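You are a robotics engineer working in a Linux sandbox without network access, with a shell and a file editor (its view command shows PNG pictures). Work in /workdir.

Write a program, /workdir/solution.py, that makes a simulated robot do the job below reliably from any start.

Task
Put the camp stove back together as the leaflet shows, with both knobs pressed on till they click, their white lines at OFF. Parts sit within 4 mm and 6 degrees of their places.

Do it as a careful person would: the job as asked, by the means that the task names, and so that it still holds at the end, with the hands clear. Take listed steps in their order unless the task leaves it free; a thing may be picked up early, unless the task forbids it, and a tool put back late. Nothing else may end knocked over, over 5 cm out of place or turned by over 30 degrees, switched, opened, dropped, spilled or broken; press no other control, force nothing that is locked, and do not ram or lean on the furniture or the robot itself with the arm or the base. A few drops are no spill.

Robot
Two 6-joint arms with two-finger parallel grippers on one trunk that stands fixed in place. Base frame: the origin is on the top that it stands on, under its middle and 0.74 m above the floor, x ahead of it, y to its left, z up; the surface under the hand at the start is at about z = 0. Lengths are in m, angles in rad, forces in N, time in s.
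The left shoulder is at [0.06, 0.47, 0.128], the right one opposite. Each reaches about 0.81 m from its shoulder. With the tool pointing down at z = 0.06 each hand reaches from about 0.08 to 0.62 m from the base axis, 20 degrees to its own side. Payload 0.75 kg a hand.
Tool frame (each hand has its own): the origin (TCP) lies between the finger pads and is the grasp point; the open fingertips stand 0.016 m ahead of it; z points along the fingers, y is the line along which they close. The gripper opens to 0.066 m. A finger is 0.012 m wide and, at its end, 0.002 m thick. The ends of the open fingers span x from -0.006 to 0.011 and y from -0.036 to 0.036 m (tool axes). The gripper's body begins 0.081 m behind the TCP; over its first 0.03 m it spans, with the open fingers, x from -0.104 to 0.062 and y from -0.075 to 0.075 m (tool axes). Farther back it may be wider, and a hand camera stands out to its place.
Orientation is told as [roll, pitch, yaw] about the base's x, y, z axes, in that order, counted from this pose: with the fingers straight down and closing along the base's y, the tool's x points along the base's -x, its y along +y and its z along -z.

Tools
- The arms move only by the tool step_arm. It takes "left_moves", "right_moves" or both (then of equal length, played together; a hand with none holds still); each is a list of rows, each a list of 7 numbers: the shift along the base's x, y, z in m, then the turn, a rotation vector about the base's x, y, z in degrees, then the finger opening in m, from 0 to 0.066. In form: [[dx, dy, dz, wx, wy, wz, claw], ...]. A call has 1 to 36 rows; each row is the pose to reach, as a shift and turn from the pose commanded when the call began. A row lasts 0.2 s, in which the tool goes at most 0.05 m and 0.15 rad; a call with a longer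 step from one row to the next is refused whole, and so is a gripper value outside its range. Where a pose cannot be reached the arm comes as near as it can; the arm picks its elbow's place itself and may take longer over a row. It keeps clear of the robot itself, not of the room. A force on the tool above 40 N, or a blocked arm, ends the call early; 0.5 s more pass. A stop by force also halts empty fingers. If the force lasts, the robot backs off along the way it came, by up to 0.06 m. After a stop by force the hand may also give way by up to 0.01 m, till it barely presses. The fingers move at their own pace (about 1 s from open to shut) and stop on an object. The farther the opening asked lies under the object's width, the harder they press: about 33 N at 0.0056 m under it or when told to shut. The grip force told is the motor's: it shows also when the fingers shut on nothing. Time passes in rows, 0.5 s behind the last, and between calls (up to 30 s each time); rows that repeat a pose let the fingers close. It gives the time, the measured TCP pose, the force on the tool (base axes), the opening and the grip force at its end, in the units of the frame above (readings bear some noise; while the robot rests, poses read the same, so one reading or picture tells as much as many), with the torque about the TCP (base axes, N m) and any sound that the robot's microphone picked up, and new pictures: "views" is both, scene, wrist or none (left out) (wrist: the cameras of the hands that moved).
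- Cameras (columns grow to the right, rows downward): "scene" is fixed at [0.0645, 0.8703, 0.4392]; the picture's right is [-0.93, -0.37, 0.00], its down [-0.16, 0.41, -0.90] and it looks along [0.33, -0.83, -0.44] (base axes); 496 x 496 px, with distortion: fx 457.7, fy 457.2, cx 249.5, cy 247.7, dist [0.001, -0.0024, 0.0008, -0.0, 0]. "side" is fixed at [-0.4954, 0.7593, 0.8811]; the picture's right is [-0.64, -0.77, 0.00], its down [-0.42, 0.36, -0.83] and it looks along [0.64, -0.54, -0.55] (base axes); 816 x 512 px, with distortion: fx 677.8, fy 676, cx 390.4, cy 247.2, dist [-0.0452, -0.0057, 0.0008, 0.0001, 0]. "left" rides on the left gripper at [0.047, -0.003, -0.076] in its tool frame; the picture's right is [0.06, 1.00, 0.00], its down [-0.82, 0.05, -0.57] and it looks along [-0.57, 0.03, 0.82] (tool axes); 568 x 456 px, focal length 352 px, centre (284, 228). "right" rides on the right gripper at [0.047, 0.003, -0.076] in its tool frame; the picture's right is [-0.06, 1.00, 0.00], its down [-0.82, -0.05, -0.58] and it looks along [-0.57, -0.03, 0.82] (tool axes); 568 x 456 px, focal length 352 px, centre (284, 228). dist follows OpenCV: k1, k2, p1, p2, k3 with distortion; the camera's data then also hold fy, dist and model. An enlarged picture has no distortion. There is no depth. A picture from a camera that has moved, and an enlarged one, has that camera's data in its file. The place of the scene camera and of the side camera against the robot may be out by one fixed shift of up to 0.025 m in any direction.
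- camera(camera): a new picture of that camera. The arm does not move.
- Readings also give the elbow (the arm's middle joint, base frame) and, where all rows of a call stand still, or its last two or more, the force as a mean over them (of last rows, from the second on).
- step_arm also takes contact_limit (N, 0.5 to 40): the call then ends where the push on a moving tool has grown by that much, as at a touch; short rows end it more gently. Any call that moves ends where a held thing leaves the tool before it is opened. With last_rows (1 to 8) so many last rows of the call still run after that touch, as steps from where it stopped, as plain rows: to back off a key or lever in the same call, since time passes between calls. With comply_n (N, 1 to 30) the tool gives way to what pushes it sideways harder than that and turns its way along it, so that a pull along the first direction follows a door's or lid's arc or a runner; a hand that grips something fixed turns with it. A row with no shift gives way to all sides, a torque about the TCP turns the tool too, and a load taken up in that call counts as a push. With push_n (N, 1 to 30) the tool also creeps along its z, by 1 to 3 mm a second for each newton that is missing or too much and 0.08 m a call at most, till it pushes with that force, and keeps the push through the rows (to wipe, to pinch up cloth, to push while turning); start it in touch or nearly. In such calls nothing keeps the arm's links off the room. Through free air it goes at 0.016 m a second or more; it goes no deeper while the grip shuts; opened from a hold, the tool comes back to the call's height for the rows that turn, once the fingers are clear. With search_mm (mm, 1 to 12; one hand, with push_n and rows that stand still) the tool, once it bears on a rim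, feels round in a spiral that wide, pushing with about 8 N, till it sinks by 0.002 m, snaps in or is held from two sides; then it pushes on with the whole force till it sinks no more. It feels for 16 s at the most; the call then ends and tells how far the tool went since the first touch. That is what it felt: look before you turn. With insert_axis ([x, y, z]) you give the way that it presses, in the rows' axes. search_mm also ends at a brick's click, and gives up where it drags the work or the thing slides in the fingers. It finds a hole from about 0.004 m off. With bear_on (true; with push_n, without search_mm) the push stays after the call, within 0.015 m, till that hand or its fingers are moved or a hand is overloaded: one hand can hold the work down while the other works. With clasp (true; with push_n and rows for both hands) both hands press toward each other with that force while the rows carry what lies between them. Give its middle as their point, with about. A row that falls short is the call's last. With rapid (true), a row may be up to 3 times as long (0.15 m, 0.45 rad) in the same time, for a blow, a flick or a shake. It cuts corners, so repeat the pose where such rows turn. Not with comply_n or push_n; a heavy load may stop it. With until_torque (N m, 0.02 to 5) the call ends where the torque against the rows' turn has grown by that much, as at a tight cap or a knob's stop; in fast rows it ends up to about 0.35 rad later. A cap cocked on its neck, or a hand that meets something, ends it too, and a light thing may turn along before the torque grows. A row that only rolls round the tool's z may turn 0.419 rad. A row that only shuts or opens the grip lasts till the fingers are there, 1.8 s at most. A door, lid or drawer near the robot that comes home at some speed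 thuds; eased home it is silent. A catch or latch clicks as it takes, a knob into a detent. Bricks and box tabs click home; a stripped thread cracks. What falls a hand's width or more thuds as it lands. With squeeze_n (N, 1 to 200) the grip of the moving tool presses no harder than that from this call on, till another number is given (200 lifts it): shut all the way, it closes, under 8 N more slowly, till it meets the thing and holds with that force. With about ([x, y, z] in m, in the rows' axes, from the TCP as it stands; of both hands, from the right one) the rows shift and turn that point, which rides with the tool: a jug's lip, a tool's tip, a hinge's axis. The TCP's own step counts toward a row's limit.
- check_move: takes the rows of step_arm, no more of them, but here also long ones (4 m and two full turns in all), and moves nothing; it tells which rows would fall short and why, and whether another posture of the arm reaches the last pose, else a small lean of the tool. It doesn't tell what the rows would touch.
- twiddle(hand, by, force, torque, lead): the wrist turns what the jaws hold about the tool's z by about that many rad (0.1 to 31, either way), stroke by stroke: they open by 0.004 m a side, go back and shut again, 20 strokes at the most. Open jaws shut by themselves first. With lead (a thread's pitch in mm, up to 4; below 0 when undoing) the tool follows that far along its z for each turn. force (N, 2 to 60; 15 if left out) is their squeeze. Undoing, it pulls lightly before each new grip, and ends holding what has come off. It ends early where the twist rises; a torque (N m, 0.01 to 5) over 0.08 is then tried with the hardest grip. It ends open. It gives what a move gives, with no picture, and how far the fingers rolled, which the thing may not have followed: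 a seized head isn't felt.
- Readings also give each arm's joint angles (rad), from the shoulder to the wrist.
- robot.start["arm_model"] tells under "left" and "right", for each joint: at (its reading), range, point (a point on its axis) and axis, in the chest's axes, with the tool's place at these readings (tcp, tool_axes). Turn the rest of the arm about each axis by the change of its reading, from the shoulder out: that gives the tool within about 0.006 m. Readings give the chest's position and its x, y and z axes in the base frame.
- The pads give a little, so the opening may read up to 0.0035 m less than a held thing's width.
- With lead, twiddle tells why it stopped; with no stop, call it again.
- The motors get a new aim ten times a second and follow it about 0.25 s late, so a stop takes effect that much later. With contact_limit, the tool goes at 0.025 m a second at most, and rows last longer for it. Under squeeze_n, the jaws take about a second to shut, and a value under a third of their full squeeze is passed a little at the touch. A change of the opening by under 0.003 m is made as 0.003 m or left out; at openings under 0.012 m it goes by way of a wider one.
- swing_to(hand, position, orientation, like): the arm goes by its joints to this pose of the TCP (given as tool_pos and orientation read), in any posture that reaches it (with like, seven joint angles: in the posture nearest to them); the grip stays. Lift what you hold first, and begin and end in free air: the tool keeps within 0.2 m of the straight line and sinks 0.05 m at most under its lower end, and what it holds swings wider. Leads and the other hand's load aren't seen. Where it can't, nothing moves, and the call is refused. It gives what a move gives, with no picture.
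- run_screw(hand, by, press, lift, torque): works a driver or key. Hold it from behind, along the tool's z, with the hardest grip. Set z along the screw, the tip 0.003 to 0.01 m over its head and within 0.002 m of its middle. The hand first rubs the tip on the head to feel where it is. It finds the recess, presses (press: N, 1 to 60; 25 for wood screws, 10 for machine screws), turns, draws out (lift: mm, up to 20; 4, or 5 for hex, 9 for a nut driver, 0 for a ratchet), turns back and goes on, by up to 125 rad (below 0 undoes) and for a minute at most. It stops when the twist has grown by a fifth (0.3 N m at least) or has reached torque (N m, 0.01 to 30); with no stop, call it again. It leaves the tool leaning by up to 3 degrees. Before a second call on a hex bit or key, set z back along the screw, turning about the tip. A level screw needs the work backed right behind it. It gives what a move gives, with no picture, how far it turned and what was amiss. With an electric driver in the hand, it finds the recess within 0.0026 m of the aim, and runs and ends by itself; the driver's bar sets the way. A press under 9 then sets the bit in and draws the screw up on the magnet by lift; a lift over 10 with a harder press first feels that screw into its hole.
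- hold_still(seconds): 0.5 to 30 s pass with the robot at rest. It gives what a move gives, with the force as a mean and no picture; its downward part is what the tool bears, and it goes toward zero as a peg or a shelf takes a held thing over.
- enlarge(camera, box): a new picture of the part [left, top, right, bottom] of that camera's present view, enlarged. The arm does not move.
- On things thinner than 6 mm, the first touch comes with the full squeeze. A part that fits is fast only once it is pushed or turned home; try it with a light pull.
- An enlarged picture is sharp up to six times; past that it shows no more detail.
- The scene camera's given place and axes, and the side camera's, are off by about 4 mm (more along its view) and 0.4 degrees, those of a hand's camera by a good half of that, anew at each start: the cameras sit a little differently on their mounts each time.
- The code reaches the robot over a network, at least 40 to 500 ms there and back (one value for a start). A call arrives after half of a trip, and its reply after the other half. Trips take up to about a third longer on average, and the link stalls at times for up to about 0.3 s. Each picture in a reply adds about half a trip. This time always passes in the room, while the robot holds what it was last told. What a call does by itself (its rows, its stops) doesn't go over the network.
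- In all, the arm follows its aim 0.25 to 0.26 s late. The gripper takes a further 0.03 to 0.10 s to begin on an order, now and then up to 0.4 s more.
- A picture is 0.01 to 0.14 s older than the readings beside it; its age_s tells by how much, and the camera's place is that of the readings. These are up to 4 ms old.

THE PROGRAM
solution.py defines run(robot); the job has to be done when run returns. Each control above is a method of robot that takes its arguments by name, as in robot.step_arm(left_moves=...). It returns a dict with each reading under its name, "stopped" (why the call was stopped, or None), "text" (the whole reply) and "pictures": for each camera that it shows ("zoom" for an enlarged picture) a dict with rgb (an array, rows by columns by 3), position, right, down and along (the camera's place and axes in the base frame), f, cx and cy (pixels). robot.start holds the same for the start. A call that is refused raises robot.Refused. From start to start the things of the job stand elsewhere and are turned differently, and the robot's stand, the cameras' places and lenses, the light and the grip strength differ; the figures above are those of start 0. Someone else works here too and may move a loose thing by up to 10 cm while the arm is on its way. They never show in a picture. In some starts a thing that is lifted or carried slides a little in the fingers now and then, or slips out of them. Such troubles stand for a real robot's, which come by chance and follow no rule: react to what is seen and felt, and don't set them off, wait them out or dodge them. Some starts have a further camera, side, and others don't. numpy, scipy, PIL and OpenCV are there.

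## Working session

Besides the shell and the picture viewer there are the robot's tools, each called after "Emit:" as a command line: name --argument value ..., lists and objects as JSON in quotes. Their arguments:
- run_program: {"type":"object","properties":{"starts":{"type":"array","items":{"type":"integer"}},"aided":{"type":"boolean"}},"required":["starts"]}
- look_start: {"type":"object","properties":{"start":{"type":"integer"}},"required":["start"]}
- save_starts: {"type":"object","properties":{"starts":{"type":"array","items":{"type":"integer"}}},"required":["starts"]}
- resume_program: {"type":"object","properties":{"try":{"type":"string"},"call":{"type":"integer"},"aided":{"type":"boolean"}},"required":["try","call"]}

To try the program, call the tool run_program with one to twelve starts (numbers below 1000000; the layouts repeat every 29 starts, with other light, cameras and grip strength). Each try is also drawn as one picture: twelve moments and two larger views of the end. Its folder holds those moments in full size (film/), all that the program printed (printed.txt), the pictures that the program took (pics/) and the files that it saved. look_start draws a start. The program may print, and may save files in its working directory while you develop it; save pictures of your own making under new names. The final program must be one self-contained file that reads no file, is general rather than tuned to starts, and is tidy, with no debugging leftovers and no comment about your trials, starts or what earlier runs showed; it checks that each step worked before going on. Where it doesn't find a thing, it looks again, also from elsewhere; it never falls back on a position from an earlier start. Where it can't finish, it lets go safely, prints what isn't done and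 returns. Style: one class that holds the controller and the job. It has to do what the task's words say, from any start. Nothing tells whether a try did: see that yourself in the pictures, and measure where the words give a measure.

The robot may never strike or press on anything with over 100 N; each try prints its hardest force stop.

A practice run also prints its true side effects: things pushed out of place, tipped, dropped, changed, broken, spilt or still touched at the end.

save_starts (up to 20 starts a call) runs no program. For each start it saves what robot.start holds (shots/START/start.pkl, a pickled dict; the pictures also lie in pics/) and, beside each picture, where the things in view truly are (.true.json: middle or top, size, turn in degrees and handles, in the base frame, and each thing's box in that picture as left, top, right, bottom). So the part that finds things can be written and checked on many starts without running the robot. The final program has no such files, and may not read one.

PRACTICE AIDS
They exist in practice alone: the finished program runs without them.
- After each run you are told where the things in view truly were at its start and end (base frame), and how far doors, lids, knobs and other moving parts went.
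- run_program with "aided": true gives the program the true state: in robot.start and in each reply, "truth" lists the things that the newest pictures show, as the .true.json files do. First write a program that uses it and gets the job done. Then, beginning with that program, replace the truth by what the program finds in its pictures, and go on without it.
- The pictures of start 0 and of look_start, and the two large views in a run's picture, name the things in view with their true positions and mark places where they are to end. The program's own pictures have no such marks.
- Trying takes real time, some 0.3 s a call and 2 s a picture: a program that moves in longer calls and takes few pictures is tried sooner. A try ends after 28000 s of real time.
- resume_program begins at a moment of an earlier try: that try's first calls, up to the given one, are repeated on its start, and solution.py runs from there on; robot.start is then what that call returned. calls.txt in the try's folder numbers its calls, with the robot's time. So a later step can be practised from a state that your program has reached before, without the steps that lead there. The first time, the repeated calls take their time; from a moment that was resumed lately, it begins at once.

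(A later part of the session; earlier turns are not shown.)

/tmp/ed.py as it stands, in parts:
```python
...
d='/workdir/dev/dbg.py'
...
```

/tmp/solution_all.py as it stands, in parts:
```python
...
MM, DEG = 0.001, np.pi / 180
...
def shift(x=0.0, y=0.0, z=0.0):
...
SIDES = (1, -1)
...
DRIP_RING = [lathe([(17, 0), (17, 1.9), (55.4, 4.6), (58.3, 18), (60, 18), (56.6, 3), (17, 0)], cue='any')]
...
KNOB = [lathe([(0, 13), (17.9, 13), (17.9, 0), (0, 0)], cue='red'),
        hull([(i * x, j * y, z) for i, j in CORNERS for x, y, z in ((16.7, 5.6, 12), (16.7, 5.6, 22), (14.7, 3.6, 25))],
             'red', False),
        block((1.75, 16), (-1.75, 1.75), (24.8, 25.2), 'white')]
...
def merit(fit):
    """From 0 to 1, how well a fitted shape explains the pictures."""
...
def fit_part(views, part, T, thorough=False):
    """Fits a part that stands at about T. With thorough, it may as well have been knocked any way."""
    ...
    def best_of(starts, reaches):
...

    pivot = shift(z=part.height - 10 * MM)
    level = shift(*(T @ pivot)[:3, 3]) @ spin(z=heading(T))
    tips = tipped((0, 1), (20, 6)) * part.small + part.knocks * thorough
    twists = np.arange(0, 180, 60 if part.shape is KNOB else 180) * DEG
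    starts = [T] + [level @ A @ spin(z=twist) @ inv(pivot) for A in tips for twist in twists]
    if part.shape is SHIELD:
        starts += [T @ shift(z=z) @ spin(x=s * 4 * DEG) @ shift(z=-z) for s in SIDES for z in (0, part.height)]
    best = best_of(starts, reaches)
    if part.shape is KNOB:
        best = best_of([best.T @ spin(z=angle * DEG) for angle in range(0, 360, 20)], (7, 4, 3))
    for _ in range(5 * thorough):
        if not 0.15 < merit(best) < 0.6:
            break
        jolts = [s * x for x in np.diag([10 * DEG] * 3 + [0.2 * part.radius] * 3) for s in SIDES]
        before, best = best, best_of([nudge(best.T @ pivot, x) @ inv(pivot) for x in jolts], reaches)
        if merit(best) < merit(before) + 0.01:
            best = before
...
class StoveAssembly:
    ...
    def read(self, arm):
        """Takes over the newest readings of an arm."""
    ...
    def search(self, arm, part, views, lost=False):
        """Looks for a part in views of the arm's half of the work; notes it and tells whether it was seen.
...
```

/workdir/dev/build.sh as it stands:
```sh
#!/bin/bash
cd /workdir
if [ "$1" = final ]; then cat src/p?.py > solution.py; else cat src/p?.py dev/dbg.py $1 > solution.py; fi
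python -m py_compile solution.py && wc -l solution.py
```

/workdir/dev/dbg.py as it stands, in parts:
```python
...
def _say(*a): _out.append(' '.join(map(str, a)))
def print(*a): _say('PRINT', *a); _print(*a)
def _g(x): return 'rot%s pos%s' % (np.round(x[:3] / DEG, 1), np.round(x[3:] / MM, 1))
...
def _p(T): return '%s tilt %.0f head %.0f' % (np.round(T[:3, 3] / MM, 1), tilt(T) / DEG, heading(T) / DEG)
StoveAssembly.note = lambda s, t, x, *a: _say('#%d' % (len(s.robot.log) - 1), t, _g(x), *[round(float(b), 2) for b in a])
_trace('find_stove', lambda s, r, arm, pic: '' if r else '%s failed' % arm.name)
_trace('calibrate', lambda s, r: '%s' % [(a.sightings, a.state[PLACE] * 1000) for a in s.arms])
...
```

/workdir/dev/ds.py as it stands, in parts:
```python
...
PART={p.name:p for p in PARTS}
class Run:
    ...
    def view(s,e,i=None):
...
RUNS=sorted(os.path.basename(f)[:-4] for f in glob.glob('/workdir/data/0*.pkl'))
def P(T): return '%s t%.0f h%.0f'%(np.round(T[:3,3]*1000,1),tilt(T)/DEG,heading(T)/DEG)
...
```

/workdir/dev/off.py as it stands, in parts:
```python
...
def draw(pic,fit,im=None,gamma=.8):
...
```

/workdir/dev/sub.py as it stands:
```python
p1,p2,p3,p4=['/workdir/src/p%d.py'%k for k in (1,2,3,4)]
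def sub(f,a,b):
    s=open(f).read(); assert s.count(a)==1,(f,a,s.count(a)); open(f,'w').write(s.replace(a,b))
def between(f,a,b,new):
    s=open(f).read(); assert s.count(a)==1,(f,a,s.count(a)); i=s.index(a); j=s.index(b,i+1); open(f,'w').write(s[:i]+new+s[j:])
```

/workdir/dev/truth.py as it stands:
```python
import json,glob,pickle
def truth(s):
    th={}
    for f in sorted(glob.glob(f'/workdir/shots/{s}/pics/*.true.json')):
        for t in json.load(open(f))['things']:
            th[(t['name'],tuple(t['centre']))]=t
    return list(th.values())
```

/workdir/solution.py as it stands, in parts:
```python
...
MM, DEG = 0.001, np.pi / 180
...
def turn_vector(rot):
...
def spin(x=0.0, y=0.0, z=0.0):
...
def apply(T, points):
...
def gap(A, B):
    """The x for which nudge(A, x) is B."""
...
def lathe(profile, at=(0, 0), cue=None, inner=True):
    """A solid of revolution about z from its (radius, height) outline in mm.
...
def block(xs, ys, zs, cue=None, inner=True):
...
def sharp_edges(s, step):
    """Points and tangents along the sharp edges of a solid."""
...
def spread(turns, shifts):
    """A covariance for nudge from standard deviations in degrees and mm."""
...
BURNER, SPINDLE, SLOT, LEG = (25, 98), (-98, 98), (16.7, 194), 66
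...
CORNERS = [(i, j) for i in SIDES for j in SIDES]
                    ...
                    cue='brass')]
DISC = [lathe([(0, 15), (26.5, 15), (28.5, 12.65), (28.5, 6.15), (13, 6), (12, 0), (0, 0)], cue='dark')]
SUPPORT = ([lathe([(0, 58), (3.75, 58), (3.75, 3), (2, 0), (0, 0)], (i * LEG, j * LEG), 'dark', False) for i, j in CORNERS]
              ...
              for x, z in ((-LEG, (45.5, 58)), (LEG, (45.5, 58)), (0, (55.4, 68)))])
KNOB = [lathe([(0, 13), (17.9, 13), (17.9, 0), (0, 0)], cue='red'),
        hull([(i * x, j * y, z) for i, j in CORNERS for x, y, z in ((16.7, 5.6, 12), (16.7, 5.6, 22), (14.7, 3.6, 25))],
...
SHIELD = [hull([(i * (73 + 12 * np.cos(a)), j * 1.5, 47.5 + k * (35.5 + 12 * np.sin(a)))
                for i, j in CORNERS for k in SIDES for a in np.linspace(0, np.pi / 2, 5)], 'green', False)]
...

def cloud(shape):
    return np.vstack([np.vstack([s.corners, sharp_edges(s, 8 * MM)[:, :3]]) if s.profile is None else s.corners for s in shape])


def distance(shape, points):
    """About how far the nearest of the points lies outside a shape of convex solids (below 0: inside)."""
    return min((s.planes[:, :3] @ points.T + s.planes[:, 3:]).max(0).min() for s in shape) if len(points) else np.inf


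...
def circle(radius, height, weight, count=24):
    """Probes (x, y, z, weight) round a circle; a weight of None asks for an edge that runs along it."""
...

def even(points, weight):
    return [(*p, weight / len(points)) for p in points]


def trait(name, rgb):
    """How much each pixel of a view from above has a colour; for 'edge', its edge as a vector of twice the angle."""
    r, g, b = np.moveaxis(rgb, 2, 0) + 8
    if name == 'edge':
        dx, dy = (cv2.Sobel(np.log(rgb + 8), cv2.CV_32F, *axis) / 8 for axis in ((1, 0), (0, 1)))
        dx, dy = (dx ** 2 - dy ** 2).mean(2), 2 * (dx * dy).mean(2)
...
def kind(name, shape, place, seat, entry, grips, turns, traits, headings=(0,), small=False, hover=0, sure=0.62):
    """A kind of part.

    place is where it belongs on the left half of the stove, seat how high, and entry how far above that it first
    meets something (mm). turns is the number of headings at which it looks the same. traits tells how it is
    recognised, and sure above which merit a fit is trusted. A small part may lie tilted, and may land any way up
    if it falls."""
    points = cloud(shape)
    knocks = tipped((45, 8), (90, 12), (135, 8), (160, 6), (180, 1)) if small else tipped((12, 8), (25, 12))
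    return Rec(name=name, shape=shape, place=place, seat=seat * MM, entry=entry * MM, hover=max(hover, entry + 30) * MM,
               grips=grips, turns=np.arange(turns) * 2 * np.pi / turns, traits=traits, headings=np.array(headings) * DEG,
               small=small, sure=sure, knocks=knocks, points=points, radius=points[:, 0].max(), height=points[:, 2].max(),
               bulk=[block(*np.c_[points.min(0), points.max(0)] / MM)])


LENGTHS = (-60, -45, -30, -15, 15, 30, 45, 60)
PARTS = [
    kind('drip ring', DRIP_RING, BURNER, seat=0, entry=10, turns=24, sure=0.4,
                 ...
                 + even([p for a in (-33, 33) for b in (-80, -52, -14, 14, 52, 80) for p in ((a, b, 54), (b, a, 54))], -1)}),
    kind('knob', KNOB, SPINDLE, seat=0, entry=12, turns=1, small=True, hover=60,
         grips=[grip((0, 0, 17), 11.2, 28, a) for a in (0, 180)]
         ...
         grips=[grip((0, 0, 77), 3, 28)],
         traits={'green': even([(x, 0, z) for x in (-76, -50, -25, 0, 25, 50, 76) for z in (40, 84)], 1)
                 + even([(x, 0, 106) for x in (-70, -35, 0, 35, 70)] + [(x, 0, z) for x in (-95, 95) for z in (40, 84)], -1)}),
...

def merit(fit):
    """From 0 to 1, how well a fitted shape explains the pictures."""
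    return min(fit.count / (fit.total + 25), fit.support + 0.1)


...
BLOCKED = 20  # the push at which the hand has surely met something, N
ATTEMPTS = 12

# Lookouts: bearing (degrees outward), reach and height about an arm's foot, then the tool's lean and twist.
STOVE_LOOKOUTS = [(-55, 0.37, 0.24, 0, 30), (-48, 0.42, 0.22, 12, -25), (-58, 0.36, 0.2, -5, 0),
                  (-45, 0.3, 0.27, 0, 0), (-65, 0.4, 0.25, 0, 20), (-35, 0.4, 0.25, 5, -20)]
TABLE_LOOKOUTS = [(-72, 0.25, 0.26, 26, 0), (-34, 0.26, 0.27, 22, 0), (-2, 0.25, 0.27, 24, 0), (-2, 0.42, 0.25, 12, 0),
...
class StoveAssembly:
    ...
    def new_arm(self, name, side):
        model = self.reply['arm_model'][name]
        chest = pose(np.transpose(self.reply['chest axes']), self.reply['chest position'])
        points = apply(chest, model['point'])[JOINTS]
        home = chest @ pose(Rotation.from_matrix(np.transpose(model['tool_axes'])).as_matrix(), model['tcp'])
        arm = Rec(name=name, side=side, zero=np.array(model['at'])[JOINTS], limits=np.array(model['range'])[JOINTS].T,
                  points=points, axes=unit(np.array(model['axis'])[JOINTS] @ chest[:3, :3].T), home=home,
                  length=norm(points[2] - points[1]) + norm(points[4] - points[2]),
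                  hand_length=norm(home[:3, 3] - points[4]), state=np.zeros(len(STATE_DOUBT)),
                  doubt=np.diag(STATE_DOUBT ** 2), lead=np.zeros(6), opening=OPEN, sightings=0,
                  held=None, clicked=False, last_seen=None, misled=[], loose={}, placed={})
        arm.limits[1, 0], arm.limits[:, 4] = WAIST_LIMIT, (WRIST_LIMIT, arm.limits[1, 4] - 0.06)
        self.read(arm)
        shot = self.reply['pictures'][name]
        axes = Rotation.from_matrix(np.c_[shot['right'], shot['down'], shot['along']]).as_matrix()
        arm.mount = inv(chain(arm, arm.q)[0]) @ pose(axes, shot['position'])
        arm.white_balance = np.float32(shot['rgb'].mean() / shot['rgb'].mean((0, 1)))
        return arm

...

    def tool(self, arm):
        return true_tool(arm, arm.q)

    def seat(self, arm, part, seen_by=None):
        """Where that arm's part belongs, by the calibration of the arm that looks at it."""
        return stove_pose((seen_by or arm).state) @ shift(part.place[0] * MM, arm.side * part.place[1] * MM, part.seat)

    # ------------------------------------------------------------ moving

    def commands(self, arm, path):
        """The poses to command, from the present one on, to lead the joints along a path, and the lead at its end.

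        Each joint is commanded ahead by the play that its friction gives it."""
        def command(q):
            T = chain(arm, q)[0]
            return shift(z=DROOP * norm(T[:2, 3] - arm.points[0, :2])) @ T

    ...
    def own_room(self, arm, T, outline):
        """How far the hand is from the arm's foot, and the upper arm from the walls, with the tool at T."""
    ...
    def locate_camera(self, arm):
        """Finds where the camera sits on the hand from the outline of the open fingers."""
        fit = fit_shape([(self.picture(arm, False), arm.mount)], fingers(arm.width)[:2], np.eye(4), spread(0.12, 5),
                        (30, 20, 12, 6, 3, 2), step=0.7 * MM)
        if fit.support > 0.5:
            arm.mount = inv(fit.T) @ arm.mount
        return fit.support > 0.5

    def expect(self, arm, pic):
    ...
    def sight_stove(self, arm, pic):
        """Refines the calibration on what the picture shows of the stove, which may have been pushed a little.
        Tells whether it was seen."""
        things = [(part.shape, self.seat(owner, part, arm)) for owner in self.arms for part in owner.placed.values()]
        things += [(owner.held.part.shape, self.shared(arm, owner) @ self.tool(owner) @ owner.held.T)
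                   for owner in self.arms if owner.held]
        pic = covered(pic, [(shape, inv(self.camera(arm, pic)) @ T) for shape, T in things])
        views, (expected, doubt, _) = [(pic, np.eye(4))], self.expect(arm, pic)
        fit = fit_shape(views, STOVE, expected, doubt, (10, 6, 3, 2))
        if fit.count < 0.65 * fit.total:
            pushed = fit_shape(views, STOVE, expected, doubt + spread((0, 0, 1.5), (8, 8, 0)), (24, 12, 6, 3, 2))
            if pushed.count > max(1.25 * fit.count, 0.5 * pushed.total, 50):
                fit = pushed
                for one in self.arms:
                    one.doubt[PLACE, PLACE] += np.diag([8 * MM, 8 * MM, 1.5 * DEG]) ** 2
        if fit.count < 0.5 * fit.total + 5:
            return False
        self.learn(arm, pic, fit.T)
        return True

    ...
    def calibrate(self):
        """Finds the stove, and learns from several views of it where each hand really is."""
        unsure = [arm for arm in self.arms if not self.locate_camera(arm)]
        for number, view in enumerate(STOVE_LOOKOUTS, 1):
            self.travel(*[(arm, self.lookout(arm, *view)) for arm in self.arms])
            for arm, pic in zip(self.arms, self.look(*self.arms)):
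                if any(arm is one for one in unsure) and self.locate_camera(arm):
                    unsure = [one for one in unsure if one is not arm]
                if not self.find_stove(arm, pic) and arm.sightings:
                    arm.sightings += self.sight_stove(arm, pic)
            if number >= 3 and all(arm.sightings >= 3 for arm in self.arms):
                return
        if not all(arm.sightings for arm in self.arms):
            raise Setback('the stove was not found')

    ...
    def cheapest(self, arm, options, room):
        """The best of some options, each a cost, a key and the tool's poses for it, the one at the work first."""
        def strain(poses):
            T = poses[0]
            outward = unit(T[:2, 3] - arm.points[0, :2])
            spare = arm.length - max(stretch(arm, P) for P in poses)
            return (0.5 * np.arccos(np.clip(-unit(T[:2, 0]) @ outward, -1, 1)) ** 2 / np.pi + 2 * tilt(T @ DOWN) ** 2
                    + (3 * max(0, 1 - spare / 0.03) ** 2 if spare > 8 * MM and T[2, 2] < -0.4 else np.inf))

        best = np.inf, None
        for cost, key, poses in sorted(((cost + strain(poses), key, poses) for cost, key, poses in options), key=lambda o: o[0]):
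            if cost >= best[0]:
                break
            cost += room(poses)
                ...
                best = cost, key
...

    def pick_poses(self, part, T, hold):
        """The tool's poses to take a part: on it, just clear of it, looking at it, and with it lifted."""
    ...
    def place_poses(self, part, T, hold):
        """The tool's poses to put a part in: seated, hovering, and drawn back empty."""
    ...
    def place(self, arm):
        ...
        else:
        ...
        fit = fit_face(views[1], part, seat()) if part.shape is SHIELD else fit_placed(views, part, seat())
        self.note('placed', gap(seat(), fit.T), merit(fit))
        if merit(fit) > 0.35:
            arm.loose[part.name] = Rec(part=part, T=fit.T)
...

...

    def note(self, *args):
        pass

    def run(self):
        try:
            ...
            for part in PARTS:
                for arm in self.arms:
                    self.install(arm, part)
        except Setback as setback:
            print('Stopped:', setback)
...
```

```bash
cd /workdir && cat > dev/t/drip.py <<'E'
exec(open('/workdir/dev/ds.py').read())
ims=[]
for run in RUNS[int(sys.argv[1])::2]:
    if run[:3] not in ('020','021','024'): continue
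    R=Run(run)
    for e in R.E:
        if e['what'] not in('inspect','refit') or e['part']!='drip ring' or 'after' not in e or (e['i'],e['arm']) not in R.looks: continue
        part=PART[e['part']]; v=R.view(R.looks[e['i'],e['arm']])
        f=fit_part([v],part,e['before'])
        print(run,e['i'],e['what'],'m%.2f n%d/%d s%.2f'%(merit(f),f.count,f.total,f.support),P(f.T))
        if merit(f)<.47: cv2.imwrite('/tmp/drip_%s_%d.png'%(run,e['i']),draw(v[0],f)[...,::-1])
E
rm -f /tmp/drip_*.png; (python dev/t/drip.py 0 > /tmp/c0.txt 2>&1 &  python dev/t/drip.py 1 > /tmp/c1.txt 2>&1; wait); cat /tmp/c0.txt /tmp/c1.txt | sort -k4 | head -24; cat /tmp/c0.txt /tmp/c1.txt | wc -l; ls /tmp/drip_*; grep -n "def draw" -A12 dev/off.py
```

```text
024_start55 18 inspect m0.21 n119/400 s0.11 [266.5 339.5  12.3] t2 h-1
020_start45 43 refit m0.32 n151/447 s0.35 [ 329.5 -352.     3. ] t5 h-0
020_start32 47 refit m0.39 n151/369 s0.72 [ 337.7 -322.7    4.5] t1 h-3
021_start50 73 refit m0.39 n177/427 s0.59 [ 342.1 -355.7    5.7] t3 h0
024_start37 18 inspect m0.40 n238/564 s0.64 [292.3 347.8   4.4] t2 h5
021_start47 57 refit m0.41 n182/417 s0.78 [ 344.6 -368.8    4.5] t1 h-1
024_start44 18 inspect m0.42 n230/524 s0.86 [261.8 250.1   3. ] t0 h0
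020_start43 51 refit m0.43 n195/430 s0.59 [ 324.5 -314.     4. ] t4 h-1
024_start44 42 inspect m0.44 n213/461 s0.56 [ 333.8 -402.3    4.3] t4 h0
020_start37 18 refit m0.44 n228/372 s0.34 [291.1 347.7   7.5] t1 h3
021_start44 55 refit m0.45 n188/396 s0.56 [ 333.  -402.4    6.1] t1 h-0
024_start56 44 inspect m0.45 n227/480 s0.65 [ 326.8 -349.6    5.4] t2 h-0
024_start54 64 inspect m0.45 n282/598 s0.77 [ 320.9 -307.8    3.2] t2 h-1
020_start39 50 refit m0.46 n184/379 s0.69 [ 314.7 -358.2    6.1] t1 h-3
021_start42 83 refit m0.47 n192/383 s0.66 [ 313.1 -355.7    6.5] t2 h3
021_start37 18 refit m0.47 n247/387 s0.37 [290.  346.2   7.2] t1 h-3
021_start50 18 refit m0.48 n206/407 s0.68 [297.1 311.1   5.6] t1 h2
020_start2 44 refit m0.48 n209/409 s0.66 [ 309.4 -352.8    6.6] t1 h-2
020_start46 59 refit m0.48 n228/450 s0.65 [ 263.4 -364.7    5.9] t1 h0
024_start40 65 inspect m0.48 n241/475 s0.70 [ 272.5 -302.     3.5] t2 h2
021_start52 46 refit m0.51 n158/285 s0.83 [ 325.6 -364.4    4.2] t0 h-3
024_start44 44 refit m0.53 n165/287 s0.66 [ 333.8 -403.5    6.6] t2 h0
024_start40 67 refit m0.54 n165/283 s0.91 [ 272.2 -302.5    4.8] t0 h2
021_start52 44 refit m0.57 n244/404 s0.65 [ 325.3 -365.2    6.1] t3 h-2
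126
/tmp/drip_020_start32_47.png
/tmp/drip_020_start37_18.png
/tmp/drip_020_start39_50.png
/tmp/drip_020_start43_51.png
/tmp/drip_020_start45_43.png
/tmp/drip_021_start44_55.png
/tmp/drip_021_start47_57.png
/tmp/drip_021_start50_73.png
/tmp/drip_024_start37_18.png
/tmp/drip_024_start44_18.png
/tmp/drip_024_start44_42.png
/tmp/drip_024_start54_64.png
/tmp/drip_024_start55_18.png
/tmp/drip_024_start56_44.png
10:def draw(pic,fit,im=None,gamma=.8):
11-    if im is None: im=(255*(np.clip(pic.smooth,0,255)/255)**gamma).astype(np.uint8)
12-    for p,w,e in fit.edges:
13-        if p.smooth is not pic.smooth: continue
14-        for (u,v),wt,er in zip(project(p,apply(w@fit.T,e.P)).round().astype(int),e.weight,e.error):
15-            if 0<=u<im.shape[1] and 0<=v<im.shape[0]: im[v,u]=(0,255,0) if wt>.3 and abs(er)<1 else (255,0,255)
16-    return im
17-KIND={'steel drip ring':'drip ring','grey burner base':'burner base','brass flame ring':'flame ring','black burner disc':'burner disc','black pan support':'pan support','red gas knob':'knob','green wind shield':'wind shield'}
18-def survey_data(s):
19-    L=pickle.load(open(f'/workdir/runs/008_start{s}/log.pkl','rb'))
20-    S=StoveAssembly(Rec(start=L[0][1])); tr=truth(s%29); st=[t for t in tr if 'camp stove' in t['name']][0]
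21-    out=[]
22-    for arm in S.arms:
```

```bash
cd /workdir && python - <<'E'
import cv2,numpy as np
n=['024_start37_18','024_start44_18','024_start44_42','024_start55_18','024_start56_44','020_start45_43']
im=[cv2.imread(f'/tmp/drip_{k}.png') for k in n]
cv2.imwrite('/tmp/a.png',np.vstack([np.hstack(im[:3]),np.hstack(im[3:])]))
E
sed -n 1,30p runs/024_start55/trace.txt | cut -c1-200
```

```text
#6 t10 calibrate [(3, array([376.2,   7.7,   0.8])), (3, array([383.1,  11.8,  -4.2]))]
#16 t25 search left drip ring [268.4 337.7   7. ] tilt 3 head -0
#16 t25 search left burner base [241.6 466.4   8.8] tilt 1 head 2
#16 t25 search left flame ring [344.1 463.5  11.2] tilt 0 head 6
#16 t25 search left burner disc [425.  461.5   8.5] tilt 2 head -2
#16 t25 search left pan support [476.2 330.2   6.7] tilt 0 head -2
#16 t25 search left knob [533.9 458.6   9.1] tilt 10 head 162
#16 t25 search left wind shield [591.2 366.8   3.8] tilt 0 head 88
#16 t25 sight_stove right no: n 13/31
#16 t25 search right drip ring [ 346.8 -284.2    6. ] tilt 3 head -2
#16 t25 search right burner base [ 110.7 -307.5    1.6] tilt 3 head -7
#16 t25 search right flame ring [ 272.4 -471.1    7.5] tilt 1 head -3
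#16 t25 search right burner disc [ 448.9 -442.1   10.5] tilt 5 head -0
#16 t25 search right pan support [ 500.1 -311.     7.4] tilt 0 head 1
#16 t25 search right knob [ 561.7 -459.6    8.7] tilt 3 head 137
#16 t25 search right wind shield [ 615.  -349.1    5. ] tilt 1 head 90
#16 t25 plan left drip ring w4 lean -0 pick -15 place -45
#18 t32 inspect [268.1 337.5   8.4] tilt 1 head 2
#18 t32 plan left drip ring w4 lean -0 pick -43 place -60
#21 t37 refit m0.77 [267.7 337.8   7.4] tilt 0 head 2
#25 t40 approach short -0.5 aside 0.7
#29 t47 measure_held True seen+ m0.64 w3.6 rot[ 1.1  0.  -0.4] pos[  1.7  57.3 -21.6] off rot[ 0.5  0.9 -0.8] pos[ 3.7 -2.9 38.4]
#32 t50 approach short -6.3 aside 1.3
#33 t51 measure_held True seen- m0.63 w3.6 rot[ 1.6  0.2 -0.4] pos[  1.7  57.4 -21.6] off rot[ 0.7  0.5 -0. ] pos[-0.2  1.5 13.9]
#35 t52 approach short 0.6 aside 0.6
#40 t57 measure_held True seen- m0.59 w3.6 rot[ 2.4  1.8 -0.4] pos[  1.3  57.5 -20.9] off rot[ 1.  -0.   0.2] pos[-1.   0.4 -0.2]
#44 placed rot[ 0.3  0.1 -0. ] pos[-0.8  0.3 -0.4] 0.61
#45 t64 install DONE left drip ring
#45 t64 plan right drip ring w4 lean -0 pick 13 place 45
#47 t67 inspect [ 348.5 -283.7    7.2] tilt 0 head -2
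```

View /tmp/a.png

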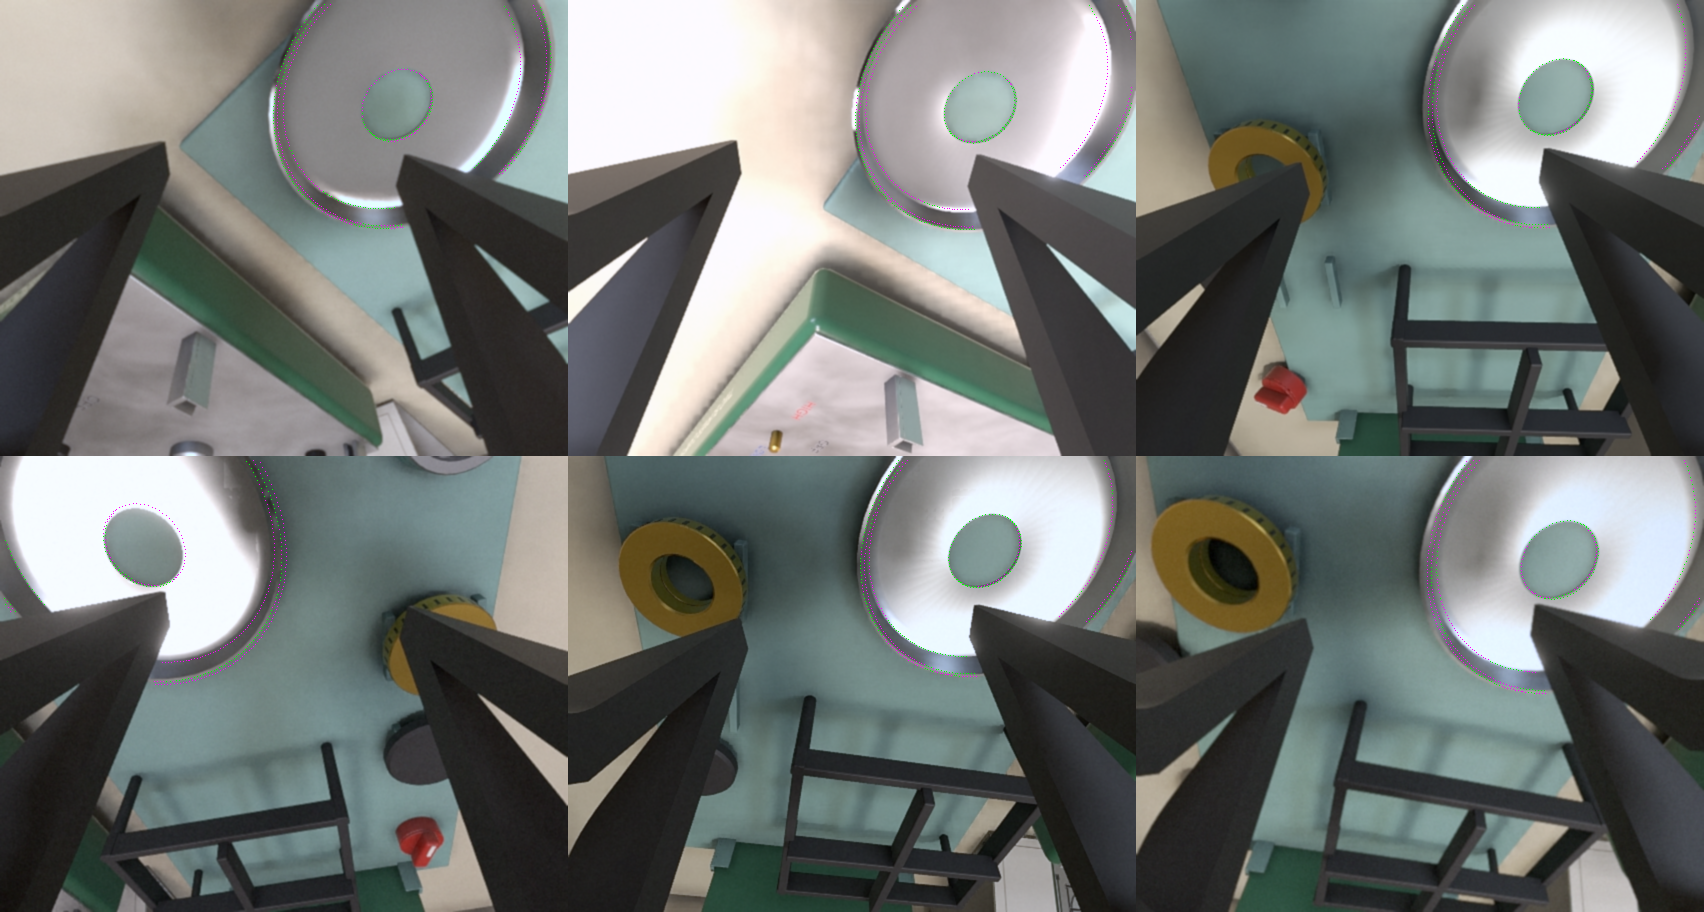

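```bash
cd /workdir && python - <<'E'
exec(open('/workdir/dev/sub.py').read())
sub(p3,'''    best = best_of(starts, reaches)
    if part.shape is KNOB:''','''    if part.shape is DRIP_RING:
        starts += [T @ shift(*s * axis) for axis in 5 * MM * np.eye(3) for s in SIDES]
    best = best_of(starts, reaches)
    if part.shape is KNOB:''')
E
dev/build.sh; rm -f /tmp/drip_*.png; (python dev/t/drip.py 0 > /tmp/c0.txt 2>&1 &  python dev/t/drip.py 1 > /tmp/c1.txt 2>&1; wait); cat /tmp/c0.txt /tmp/c1.txt | sort -k4 | head -14; cat /tmp/c0.txt /tmp/c1.txt | wc -l; head -8 dev/off.py
```

```text
1554 solution.py
020_start37 18 refit m0.44 n228/372 s0.34 [291.1 347.7   7.5] t1 h3
021_start50 73 refit m0.48 n210/414 s0.62 [ 341.9 -356.     8. ] t1 h0
021_start37 18 refit m0.56 n244/384 s0.46 [289.9 346.1   7.4] t1 h-4
021_start51 18 refit m0.58 n285/394 s0.48 [317.8 284.8   6.2] t1 h3
021_start51 20 refit m0.59 n175/274 s0.89 [317.6 284.7   7.2] t2 h-7
020_start45 45 refit m0.59 n186/292 s0.83 [ 328.3 -354.6    8.7] t1 h1
020_start45 43 refit m0.59 n282/428 s0.49 [ 328.5 -354.7    8.1] t0 h-0
024_start34 53 refit m0.60 n188/290 s0.87 [ 323.4 -362.1    8.2] t2 h-2
021_start47 24 refit m0.60 n359/468 s0.50 [314.5 267.2   9.2] t0 h0
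020_start43 26 refit m0.61 n179/268 s0.86 [314.1 365.5   9.7] t1 h-2
021_start52 46 refit m0.61 n190/286 s0.85 [ 325.1 -365.6    7.4] t2 h-3
021_start37 20 refit m0.62 n189/279 s0.92 [288.9 346.2   8.4] t2 h-11
021_start50 75 refit m0.62 n189/281 s0.89 [ 341.4 -357.3    9.5] t2 h-0
024_start40 37 refit m0.62 n191/284 s0.87 [265.6 343.6   8.5] t2 h-2
126
import sys,pickle,time,glob,json,os
sys.path.insert(0,'/workdir/dev')
from mont import mont
from truth import truth
src=''.join(open(f).read() for f in sorted(glob.glob('/workdir/src/p*.py')))
exec(compile(src,'solution_all','exec'),globals())
open('/tmp/solution_all.py','w').write(src)
import linecache; linecache.cache['solution_all']=(len(src),None,src.splitlines(True),'solution_all')
```

```bash
cd /workdir && python - <<'E'
import glob,re,collections,numpy as np
S=collections.defaultdict(list)
for f in sorted(glob.glob('runs/02[014]_*/trace.txt')):
    part=None
    for l in open(f):
        m=re.search(r' plan (left|right) (.*?) w\d',l)
        if m: part=m.group(2)
        m=re.search(r' refit m([\d.]+)',l)
        if m: S[part,'refit'].append((float(m.group(1)),f[5:16]))
        m=re.search(r'measure_held \w+ seen\S+ m([\d.]+)',l)
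        if m: S[part,'held'].append((float(m.group(1)),f[5:16]))
        m=re.search(r' placed .* ([\d.]+)$',l)
        if m: S[part,'placed'].append((float(m.group(1)),f[5:16]))
for k,v in sorted(S.items()):
    v.sort(); print(k,len(v),[x[0] for x in v[:6]],'med',v[len(v)//2][0],v[0][1])
E
```

```text
('burner base', 'held') 138 [0.24, 0.24, 0.24, 0.24, 0.24, 0.24] med 0.7 021_start37
('burner base', 'placed') 60 [0.56, 0.6, 0.62, 0.63, 0.64, 0.64] med 0.74 020_start46
('burner base', 'refit') 113 [0.5, 0.52, 0.52, 0.53, 0.54, 0.54] med 0.67 021_start42
('burner disc', 'held') 260 [0.17, 0.18, 0.19, 0.2, 0.2, 0.2] med 0.5 021_start53
('burner disc', 'placed') 61 [0.41, 0.42, 0.44, 0.44, 0.45, 0.47] med 0.55 021_start34
('burner disc', 'refit') 126 [0.44, 0.45, 0.46, 0.48, 0.49, 0.51] med 0.68 020_start32
('drip ring', 'held') 158 [0.18, 0.2, 0.2, 0.2, 0.2, 0.21] med 0.45 021_start52
('drip ring', 'placed') 60 [0.46, 0.46, 0.47, 0.5, 0.5, 0.51] med 0.65 020_start43
('drip ring', 'refit') 104 [0.42, 0.46, 0.47, 0.5, 0.51, 0.51] med 0.69 020_start37
('flame ring', 'held') 145 [0.23, 0.24, 0.24, 0.24, 0.25, 0.25] med 0.78 021_start44
('flame ring', 'placed') 61 [0.49, 0.53, 0.54, 0.55, 0.56, 0.57] med 0.67 021_start44
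('flame ring', 'refit') 110 [0.45, 0.46, 0.49, 0.5, 0.5, 0.53] med 0.77 021_start44
('knob', 'held') 86 [0.28, 0.39, 0.48, 0.65, 0.65, 0.65] med 0.72 021_start42
('knob', 'placed') 58 [0.64, 0.65, 0.65, 0.67, 0.69, 0.7] med 0.77 021_start42
('knob', 'refit') 119 [0.51, 0.6, 0.63, 0.63, 0.63, 0.64] med 0.74 024_start38
('pan support', 'held') 125 [0.13, 0.14, 0.14, 0.15, 0.15, 0.15] med 0.72 024_start40
('pan support', 'placed') 55 [0.63, 0.65, 0.67, 0.67, 0.67, 0.68] med 0.71 020_start46
('pan support', 'refit') 90 [0.52, 0.53, 0.54, 0.54, 0.55, 0.56] med 0.84 024_start54
('wind shield', 'held') 154 [0.7, 0.72, 0.76, 0.77, 0.77, 0.77] med 0.89 024_start30
('wind shield', 'placed') 53 [0.6, 0.66, 0.66, 0.66, 0.67, 0.7] med 0.85 024_start30
('wind shield', 'refit') 79 [0.25, 0.43, 0.49, 0.5, 0.51, 0.52] med 0.68 024_start44
```

```bash
cd /workdir && grep -c "measure_held False" runs/02[014]_*/trace.txt | grep -v ":0"; grep -c "insert FAILED" runs/02[14]_*/trace.txt | grep -v ":0"; for r in runs/024_*; do echo $r $(grep -c SETBACK $r/trace.txt) $(tail -2 $r/trace.txt | head -1 | cut -c1-40); done; grep -h SETBACK runs/024_*/trace.txt | cut -d' ' -f2- | cut -c1-90 | sort | uniq -c | sort -rn
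```

```text
runs/020_start28/trace.txt:1
runs/020_start37/trace.txt:1
runs/020_start46/trace.txt:1
runs/021_start37/trace.txt:1
runs/021_start48/trace.txt:1
runs/021_start50/trace.txt:1
runs/024_start37/trace.txt:1
runs/024_start38/trace.txt:1
runs/021_start34/trace.txt:1
runs/021_start37/trace.txt:1
runs/021_start38/trace.txt:2
runs/021_start42/trace.txt:5
runs/021_start44/trace.txt:44
runs/021_start48/trace.txt:3
runs/021_start50/trace.txt:2
runs/021_start52/trace.txt:1
runs/024_start38/trace.txt:1
runs/024_start54/trace.txt:3
runs/024_start55/trace.txt:1
runs/024_start30 0 #452 t724 install DONE right wind shield
runs/024_start34 0 #477 t733 install DONE right wind shield
runs/024_start37 0 #434 t529 install DONE right wind shield
runs/024_start38 2 #513 t698 install DONE right wind shield
runs/024_start40 1 #483 t581 install DONE right wind shield
runs/024_start44 6 #490 t694 install DONE right wind shield
runs/024_start51 1 #450 t566 install DONE right wind shield
runs/024_start54 0 #513 t672 install DONE right wind shield
runs/024_start55 0 #472 t595 install DONE right wind shield
runs/024_start56 2 #476 t753 install DONE right wind shield
      3 place SETBACK it slipped out of the fingers
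      2 refit SETBACK it is not where it was
      2 pick SETBACK it slipped out of the fingers
      2 pick SETBACK it is not where it was
      1 pick SETBACK the fingers missed it
      1 pick SETBACK stopped in row 1 (left hand): the force on the tool passed its limit at 64 N 
      1 approach SETBACK stopped in row 1 (left hand): the force on the tool passed its limit at 6
```

```bash
cd /workdir && awk 'length>120{print FILENAME":"FNR": "$0}' src/p?.py
```

```text
src/p2.py:22: FLAME_RING = [lathe([(13.9, 0), (13.7, 16), (14.7, 17), (26.4, 17), (27, 16.2), (27, 6.2), (18, 6), (16.9, 0), (13.9, 0)],
src/p2.py:25: SUPPORT = ([lathe([(0, 58), (3.75, 58), (3.75, 3), (2, 0), (0, 0)], (i * LEG, j * LEG), 'dark', False) for i, j in CORNERS]
src/p2.py:64:     return np.vstack([np.vstack([s.corners, sharp_edges(s, 8 * MM)[:, :3]]) if s.profile is None else s.corners for s in shape])
src/p3.py:84:     """Whether a fitted part has its own colour, if any, and, if it seems to lie over, shows its outline on all sides."""
src/p3.py:121:                grips=grips, turns=np.arange(turns) * 2 * np.pi / turns, traits=traits, headings=np.array(headings) * DEG,
src/p3.py:122:                small=small, sure=sure, knocks=knocks, points=points, radius=points[:, 0].max(), height=points[:, 2].max(),
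src/p3.py:136:          traits={'yellow': circle(20, 17, 1) + circle(36, 17, -1), 'edge': circle(26.6, 17, None) + circle(14, 17, None)}),
src/p3.py:142:          traits={'dark': even([p for a in LENGTHS for b, z in ((-LEG, 54), (0, 63), (LEG, 54)) for p in ((a, b, z), (b, a, z))], 1)
src/p3.py:143:                  + even([p for a in (-33, 33) for b in (-80, -52, -14, 14, 52, 80) for p in ((a, b, 54), (b, a, 54))], -1)}),
src/p3.py:151:                  + even([(x, 0, 106) for x in (-70, -35, 0, 35, 70)] + [(x, 0, z) for x in (-95, 95) for z in (40, 84)], -1)}),
src/p3.py:162:     doubt = spread(10, 6) if part.small or thorough else spread((4, 1.5, 4) if part.shape is SHIELD else (1.5, 1.5, 4), 6)
src/p4.py:99:                 moves[f'{arm.name}_moves'] = [[*(T - start)[:3, 3].tolist(), *(turn_vector((T @ inv(start))[:3, :3]) / DEG).tolist(),
src/p4.py:277:         things += [apply(self.seat(owner, part, arm), part.points) for owner in self.arms for part in owner.placed.values()]
src/p4.py:284:             gaps = [distance(solids, near), distance(FIXTURES, apply(inv(stove) @ T, outline)), self.own_room(arm, T, outline)]
src/p4.py:506:                 things = [(part.shape, self.seat(owner, part, watcher)) for owner in self.arms for part in owner.placed.values()]
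src/p4.py:520:         for pitch, x, z in [(0, 0, 0), (0, 0, 6), (0, 6, 0), (0, -6, 0), (12, 0, 0), (-12, 0, 0), (24, 0, 0), (-24, 0, 0)]:
src/p4.py:556:         for cost, key, poses in sorted(((cost + strain(poses), key, poses) for cost, key, poses in options), key=lambda o: o[0]):
src/p4.py:586:                 ways += [(1.5 + tip + 4 * (tip > 80 * DEG), spot @ spin(z=angle * DEG) @ T) for angle in range(0, 360, 15)]
src/p4.py:613:             pick = self.cheapest(arm, [(cost, S, self.pick_poses(part, item.T @ S, hold)) for cost, S in stances], at_pick)
src/p4.py:616:                 place = self.cheapest(arm, [(cost, S, self.place_poses(part, seat @ S, hold)) for cost, S in targets], at_seat)
```

```bash
cd /workdir && python - <<'E'
exec(open('/workdir/dev/sub.py').read())
between(p2,'FLAME_RING = [','DISC = [','''FLAME_RING = [lathe([(13.9, 0), (13.7, 16), (14.7, 17), (26.4, 17), (27, 16.2), (27, 6.2), (18, 6), (16.9, 0),
                     (13.9, 0)], cue='brass')]
''')
between(p2,'SUPPORT = (','KNOB = [','''BARS = [((at - 2.9, at + 2.9), z) for at, z in ((-LEG, (45.5, 58)), (LEG, (45.5, 58)), (0, (55.4, 68)))]
SUPPORT = ([lathe([(0, 58), (3.75, 58), (3.75, 3), (2, 0), (0, 0)], (i * LEG, j * LEG), 'dark', False)
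            for i, j in CORNERS]
           + [block((-LEG, LEG), across, z, 'dark', False) for across, z in BARS]
           + [block(across, (-LEG, LEG), z, 'dark', False) for across, z in BARS])
''')
between(p2,'def cloud(shape):','def distance(','''def cloud(shape):
    """Points all over the corners and edges of a shape."""
    return np.vstack([np.vstack([s.corners, sharp_edges(s, 8 * MM)[:, :3]]) if s.profile is None else s.corners
                      for s in shape])


''')
sub(p3,'"""Whether a fitted part has its own colour, if any, and, if it seems to lie over, shows its outline on all sides."""',
 '"""Whether a fitted part has its own colour, if any, and, if it seems to lie over, an outline on all sides."""')
between(p3,"    return Rec(name=name, shape=shape","LENGTHS =",'''    return Rec(name=name, shape=shape, place=place, seat=seat * MM, entry=entry * MM, hover=max(hover, entry + 30) * MM,
               grips=grips, turns=np.arange(turns) * 2 * np.pi / turns, traits=traits,
               headings=np.array(headings) * DEG, small=small, sure=sure, knocks=knocks, points=points,
               radius=points[:, 0].max(), height=points[:, 2].max(),
               bulk=[block(*np.c_[points.min(0), points.max(0)] / MM)])


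''')
sub(p3,"LENGTHS = (-60, -45, -30, -15, 15, 30, 45, 60)\n",'''ON_BARS = crossed([(x, y, z) for x in (-60, -45, -30, -15, 15, 30, 45, 60) for y, z in ((-LEG, 54), (0, 63), (LEG, 54))])
OFF_BARS = crossed([(x, y, 54) for x in (-33, 33) for y in (-80, -52, -14, 14, 52, 80)])
ON_SHIELD = [(x, 0, z) for x in (-76, -50, -25, 0, 25, 50, 76) for z in (40, 84)]
OFF_SHIELD = [(x, 0, 106) for x in (-70, -35, 0, 35, 70)] + [(x, 0, z) for x in (-95, 95) for z in (40, 84)]
'''.replace("ON_BARS = crossed([(x, y, z) for x in (-60, -45, -30, -15, 15, 30, 45, 60) for y, z in ((-LEG, 54), (0, 63), (LEG, 54))])",
"ON_BARS = crossed([(x, y, z) for x in (-60, -45, -30, -15, 15, 30, 45, 60)\n                   for y, z in ((-LEG, 54), (0, 63), (LEG, 54))])"))
sub(p3,'''def even(points, weight):
    return [(*p, weight / len(points)) for p in points]
''','''def even(points, weight):
    """Probes that share a weight evenly."""
    return [(*p, weight / len(points)) for p in points]


def crossed(points):
    """The points, and the same points with x and y swapped."""
    return [p for x, y, z in points for p in ((x, y, z), (y, x, z))]
''')
sub(p3,"traits={'yellow': circle(20, 17, 1) + circle(36, 17, -1), 'edge'","traits={'yellow': circle(20, 17, 1) + circle(36, 17, -1),\n                 'edge'")
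between(p3,"         traits={'dark': even([p for a in LENGTHS","    kind('knob'","         traits={'dark': even(ON_BARS, 1) + even(OFF_BARS, -1)}),\n")
between(p3,"         traits={'green': even(","]\n\n\ndef merit","         traits={'green': even(ON_SHIELD, 1) + even(OFF_SHIELD, -1)}),\n")
sub(p3,"    doubt = spread(10, 6) if part.small or thorough else spread((4, 1.5, 4) if part.shape is SHIELD else (1.5, 1.5, 4), 6)\n",
"    standing = (4, 1.5, 4) if part.shape is SHIELD else (1.5, 1.5, 4)\n    doubt = spread(10 if part.small or thorough else standing, 6)\n")
between(p4,"                moves[f'{arm.name}_moves'] = ","            try:\n",'''                moves[f'{arm.name}_moves'] = [
                    np.r_[(T - start)[:3, 3], turn_vector((T @ inv(start))[:3, :3]) / DEG, arm.opening].tolist()
                    for T in rest]
''')
sub(p4,'''    # ------------------------------------------------------------ moving
''','''    def fitted(self, seen_by):
        """The parts that are already on the stove, each with its pose by the calibration of that arm."""
        return [(part, self.seat(arm, part, seen_by)) for arm in self.arms for part in arm.placed.values()]

    # ------------------------------------------------------------ moving
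'''.replace('def fitted','def installed'))
sub(p4,"        things += [apply(self.seat(owner, part, arm), part.points) for owner in self.arms for part in owner.placed.values()]\n",
"        things += [apply(T, part.points) for part, T in self.installed(arm)]\n")
sub(p4,"apply(inv(stove) @ T, outline)), self.own_room(arm, T, outline)]","apply(inv(stove) @ T, outline)),\n                    self.own_room(arm, T, outline)]")
sub(p4,"        things = [(part.shape, self.seat(owner, part, arm)) for owner in self.arms for part in owner.placed.values()]\n",
"        things = [(part.shape, T) for part, T in self.installed(arm)]\n")
sub(p4,"                things = [(part.shape, self.seat(owner, part, watcher)) for owner in self.arms for part in owner.placed.values()]\n",
"                things = [(part.shape, T) for part, T in self.installed(watcher)]\n")
sub(p4,"        for pitch, x, z in [(0, 0, 0), (0, 0, 6), (0, 6, 0), (0, -6, 0), (12, 0, 0), (-12, 0, 0), (24, 0, 0), (-24, 0, 0)]:\n",
"        for pitch, x, z in SLIDES:\n")
sub(p4,"ATTEMPTS = 12\n",'''ATTEMPTS = 12

# Ways in which a part may have moved between the pads: its swing (degrees), then its shift along the tool's x and z.
SLIDES = [(0, 0, 0), (0, 0, 6), (0, 6, 0), (0, -6, 0), (12, 0, 0), (-12, 0, 0), (24, 0, 0), (-24, 0, 0)]
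''')
sub(p4,'''        best = np.inf, None
        for cost, key, poses in sorted(((cost + strain(poses), key, poses) for cost, key, poses in options), key=lambda o: o[0]):
''','''        best, options = (np.inf, None), [(cost + strain(poses), key, poses) for cost, key, poses in options]
        for cost, key, poses in sorted(options, key=lambda option: option[0]):
''')
sub(p4,"                ways += [(1.5 + tip + 4 * (tip > 80 * DEG), spot @ spin(z=angle * DEG) @ T) for angle in range(0, 360, 15)]\n",
"                cost = 1.5 + tip + 4 * (tip > 80 * DEG)\n                ways += [(cost, spot @ spin(z=angle * DEG) @ T) for angle in range(0, 360, 15)]\n")
sub(p4,"            pick = self.cheapest(arm, [(cost, S, self.pick_poses(part, item.T @ S, hold)) for cost, S in stances], at_pick)\n",
"            options = [(cost, S, self.pick_poses(part, item.T @ S, hold)) for cost, S in stances]\n            pick = self.cheapest(arm, options, at_pick)\n")
sub(p4,"                place = self.cheapest(arm, [(cost, S, self.place_poses(part, seat @ S, hold)) for cost, S in targets], at_seat)\n",
"                options = [(cost, S, self.place_poses(part, seat @ S, hold)) for cost, S in targets]\n                place = self.cheapest(arm, options, at_seat)\n")
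sub(p4,"        self.note('placed', gap(seat(), fit.T), merit(fit))\n","")
sub(p4,'''    def note(self, *args):
        pass

''','')
# camera location flag
sub(p4,'''        if fit.support > 0.5:
            arm.mount = inv(fit.T) @ arm.mount
        return fit.support > 0.5
''','''        if fit.support > 0.5:
            arm.mount, arm.camera_located = inv(fit.T) @ arm.mount, True
''')
sub(p4,"        unsure = [arm for arm in self.arms if not self.locate_camera(arm)]\n","        for arm in self.arms:\n            self.locate_camera(arm)\n")
sub(p4,'''                if any(arm is one for one in unsure) and self.locate_camera(arm):
                    unsure = [one for one in unsure if one is not arm]
''','''                if not arm.camera_located:
                    self.locate_camera(arm)
''')
sub(p4,"                  held=None, clicked=False,","                  camera_located=False, held=None, clicked=False,")
sub('/workdir/dev/dbg.py',"StoveAssembly.note = lambda s, t, x, *a: _say('#%d' % (len(s.robot.log) - 1), t, _g(x), *[round(float(b), 2) for b in a])\n",
'''_fpl = fit_placed
def fit_placed(views, part, T):
    f = _fpl(views, part, T); _say('#', 'placed', _g(gap(T, f.T)), round(float(merit(f)), 2)); return f
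''')
E
awk 'length>120{print FILENAME":"FNR": "$0}' src/p?.py; dev/build.sh; cat dev/t/plan.py | head -30; python -m pyflakes solution.py 2>/dev/null | head
```

```text
1577 solution.py
exec(open('/workdir/dev/off.py').read())
for s in [int(a) for a in sys.argv[1:]] or STARTS:
    for S,arm,pics,parts,oks in survey_data(s):
        o=[]; t=time.time()
        for part in PARTS:
            if S.search(arm,part,S.views(arm,pics[2:])): it=arm.loose[part.name]; d=(apply(it.T,[0,0,part.height/2])-parts[part.name].c)*1000; o.append('%.0f,%.0f,%.0f t%d/%d'%(*d,tilt(it.T)/DEG,parts[part.name].t['tilt']))
            else: o.append(None)
        print(s,arm.name[0],''.join('-+'[k] for k in oks),' | '.join(map(str,o)),round(time.time()-t,1)); o=[]; t=time.time()
        for part in PARTS:
            if part.name not in arm.loose: continue
            it=arm.loose[part.name]
            try: r=S.plan(arm,it); o.append('w%.0f %.0f %.0f %.0f'%(r.style.width/MM,np.arcsin(r.hold[2,0]) / DEG, heading(it.T @ r.stance @ r.hold @ DOWN) / DEG, heading(r.target @ r.hold @ DOWN) / DEG)+' ROCK'*int(tilt(r.stance)>.01)+' REST'*int(not r.style.firm))
            except Setback as e: o.append(str(e))
            arm.loose.pop(part.name,0); arm.placed[part.name]=part
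        for a in S.arms: a.placed={}
        print('        ',' | '.join(o),round(time.time()-t,1))
```

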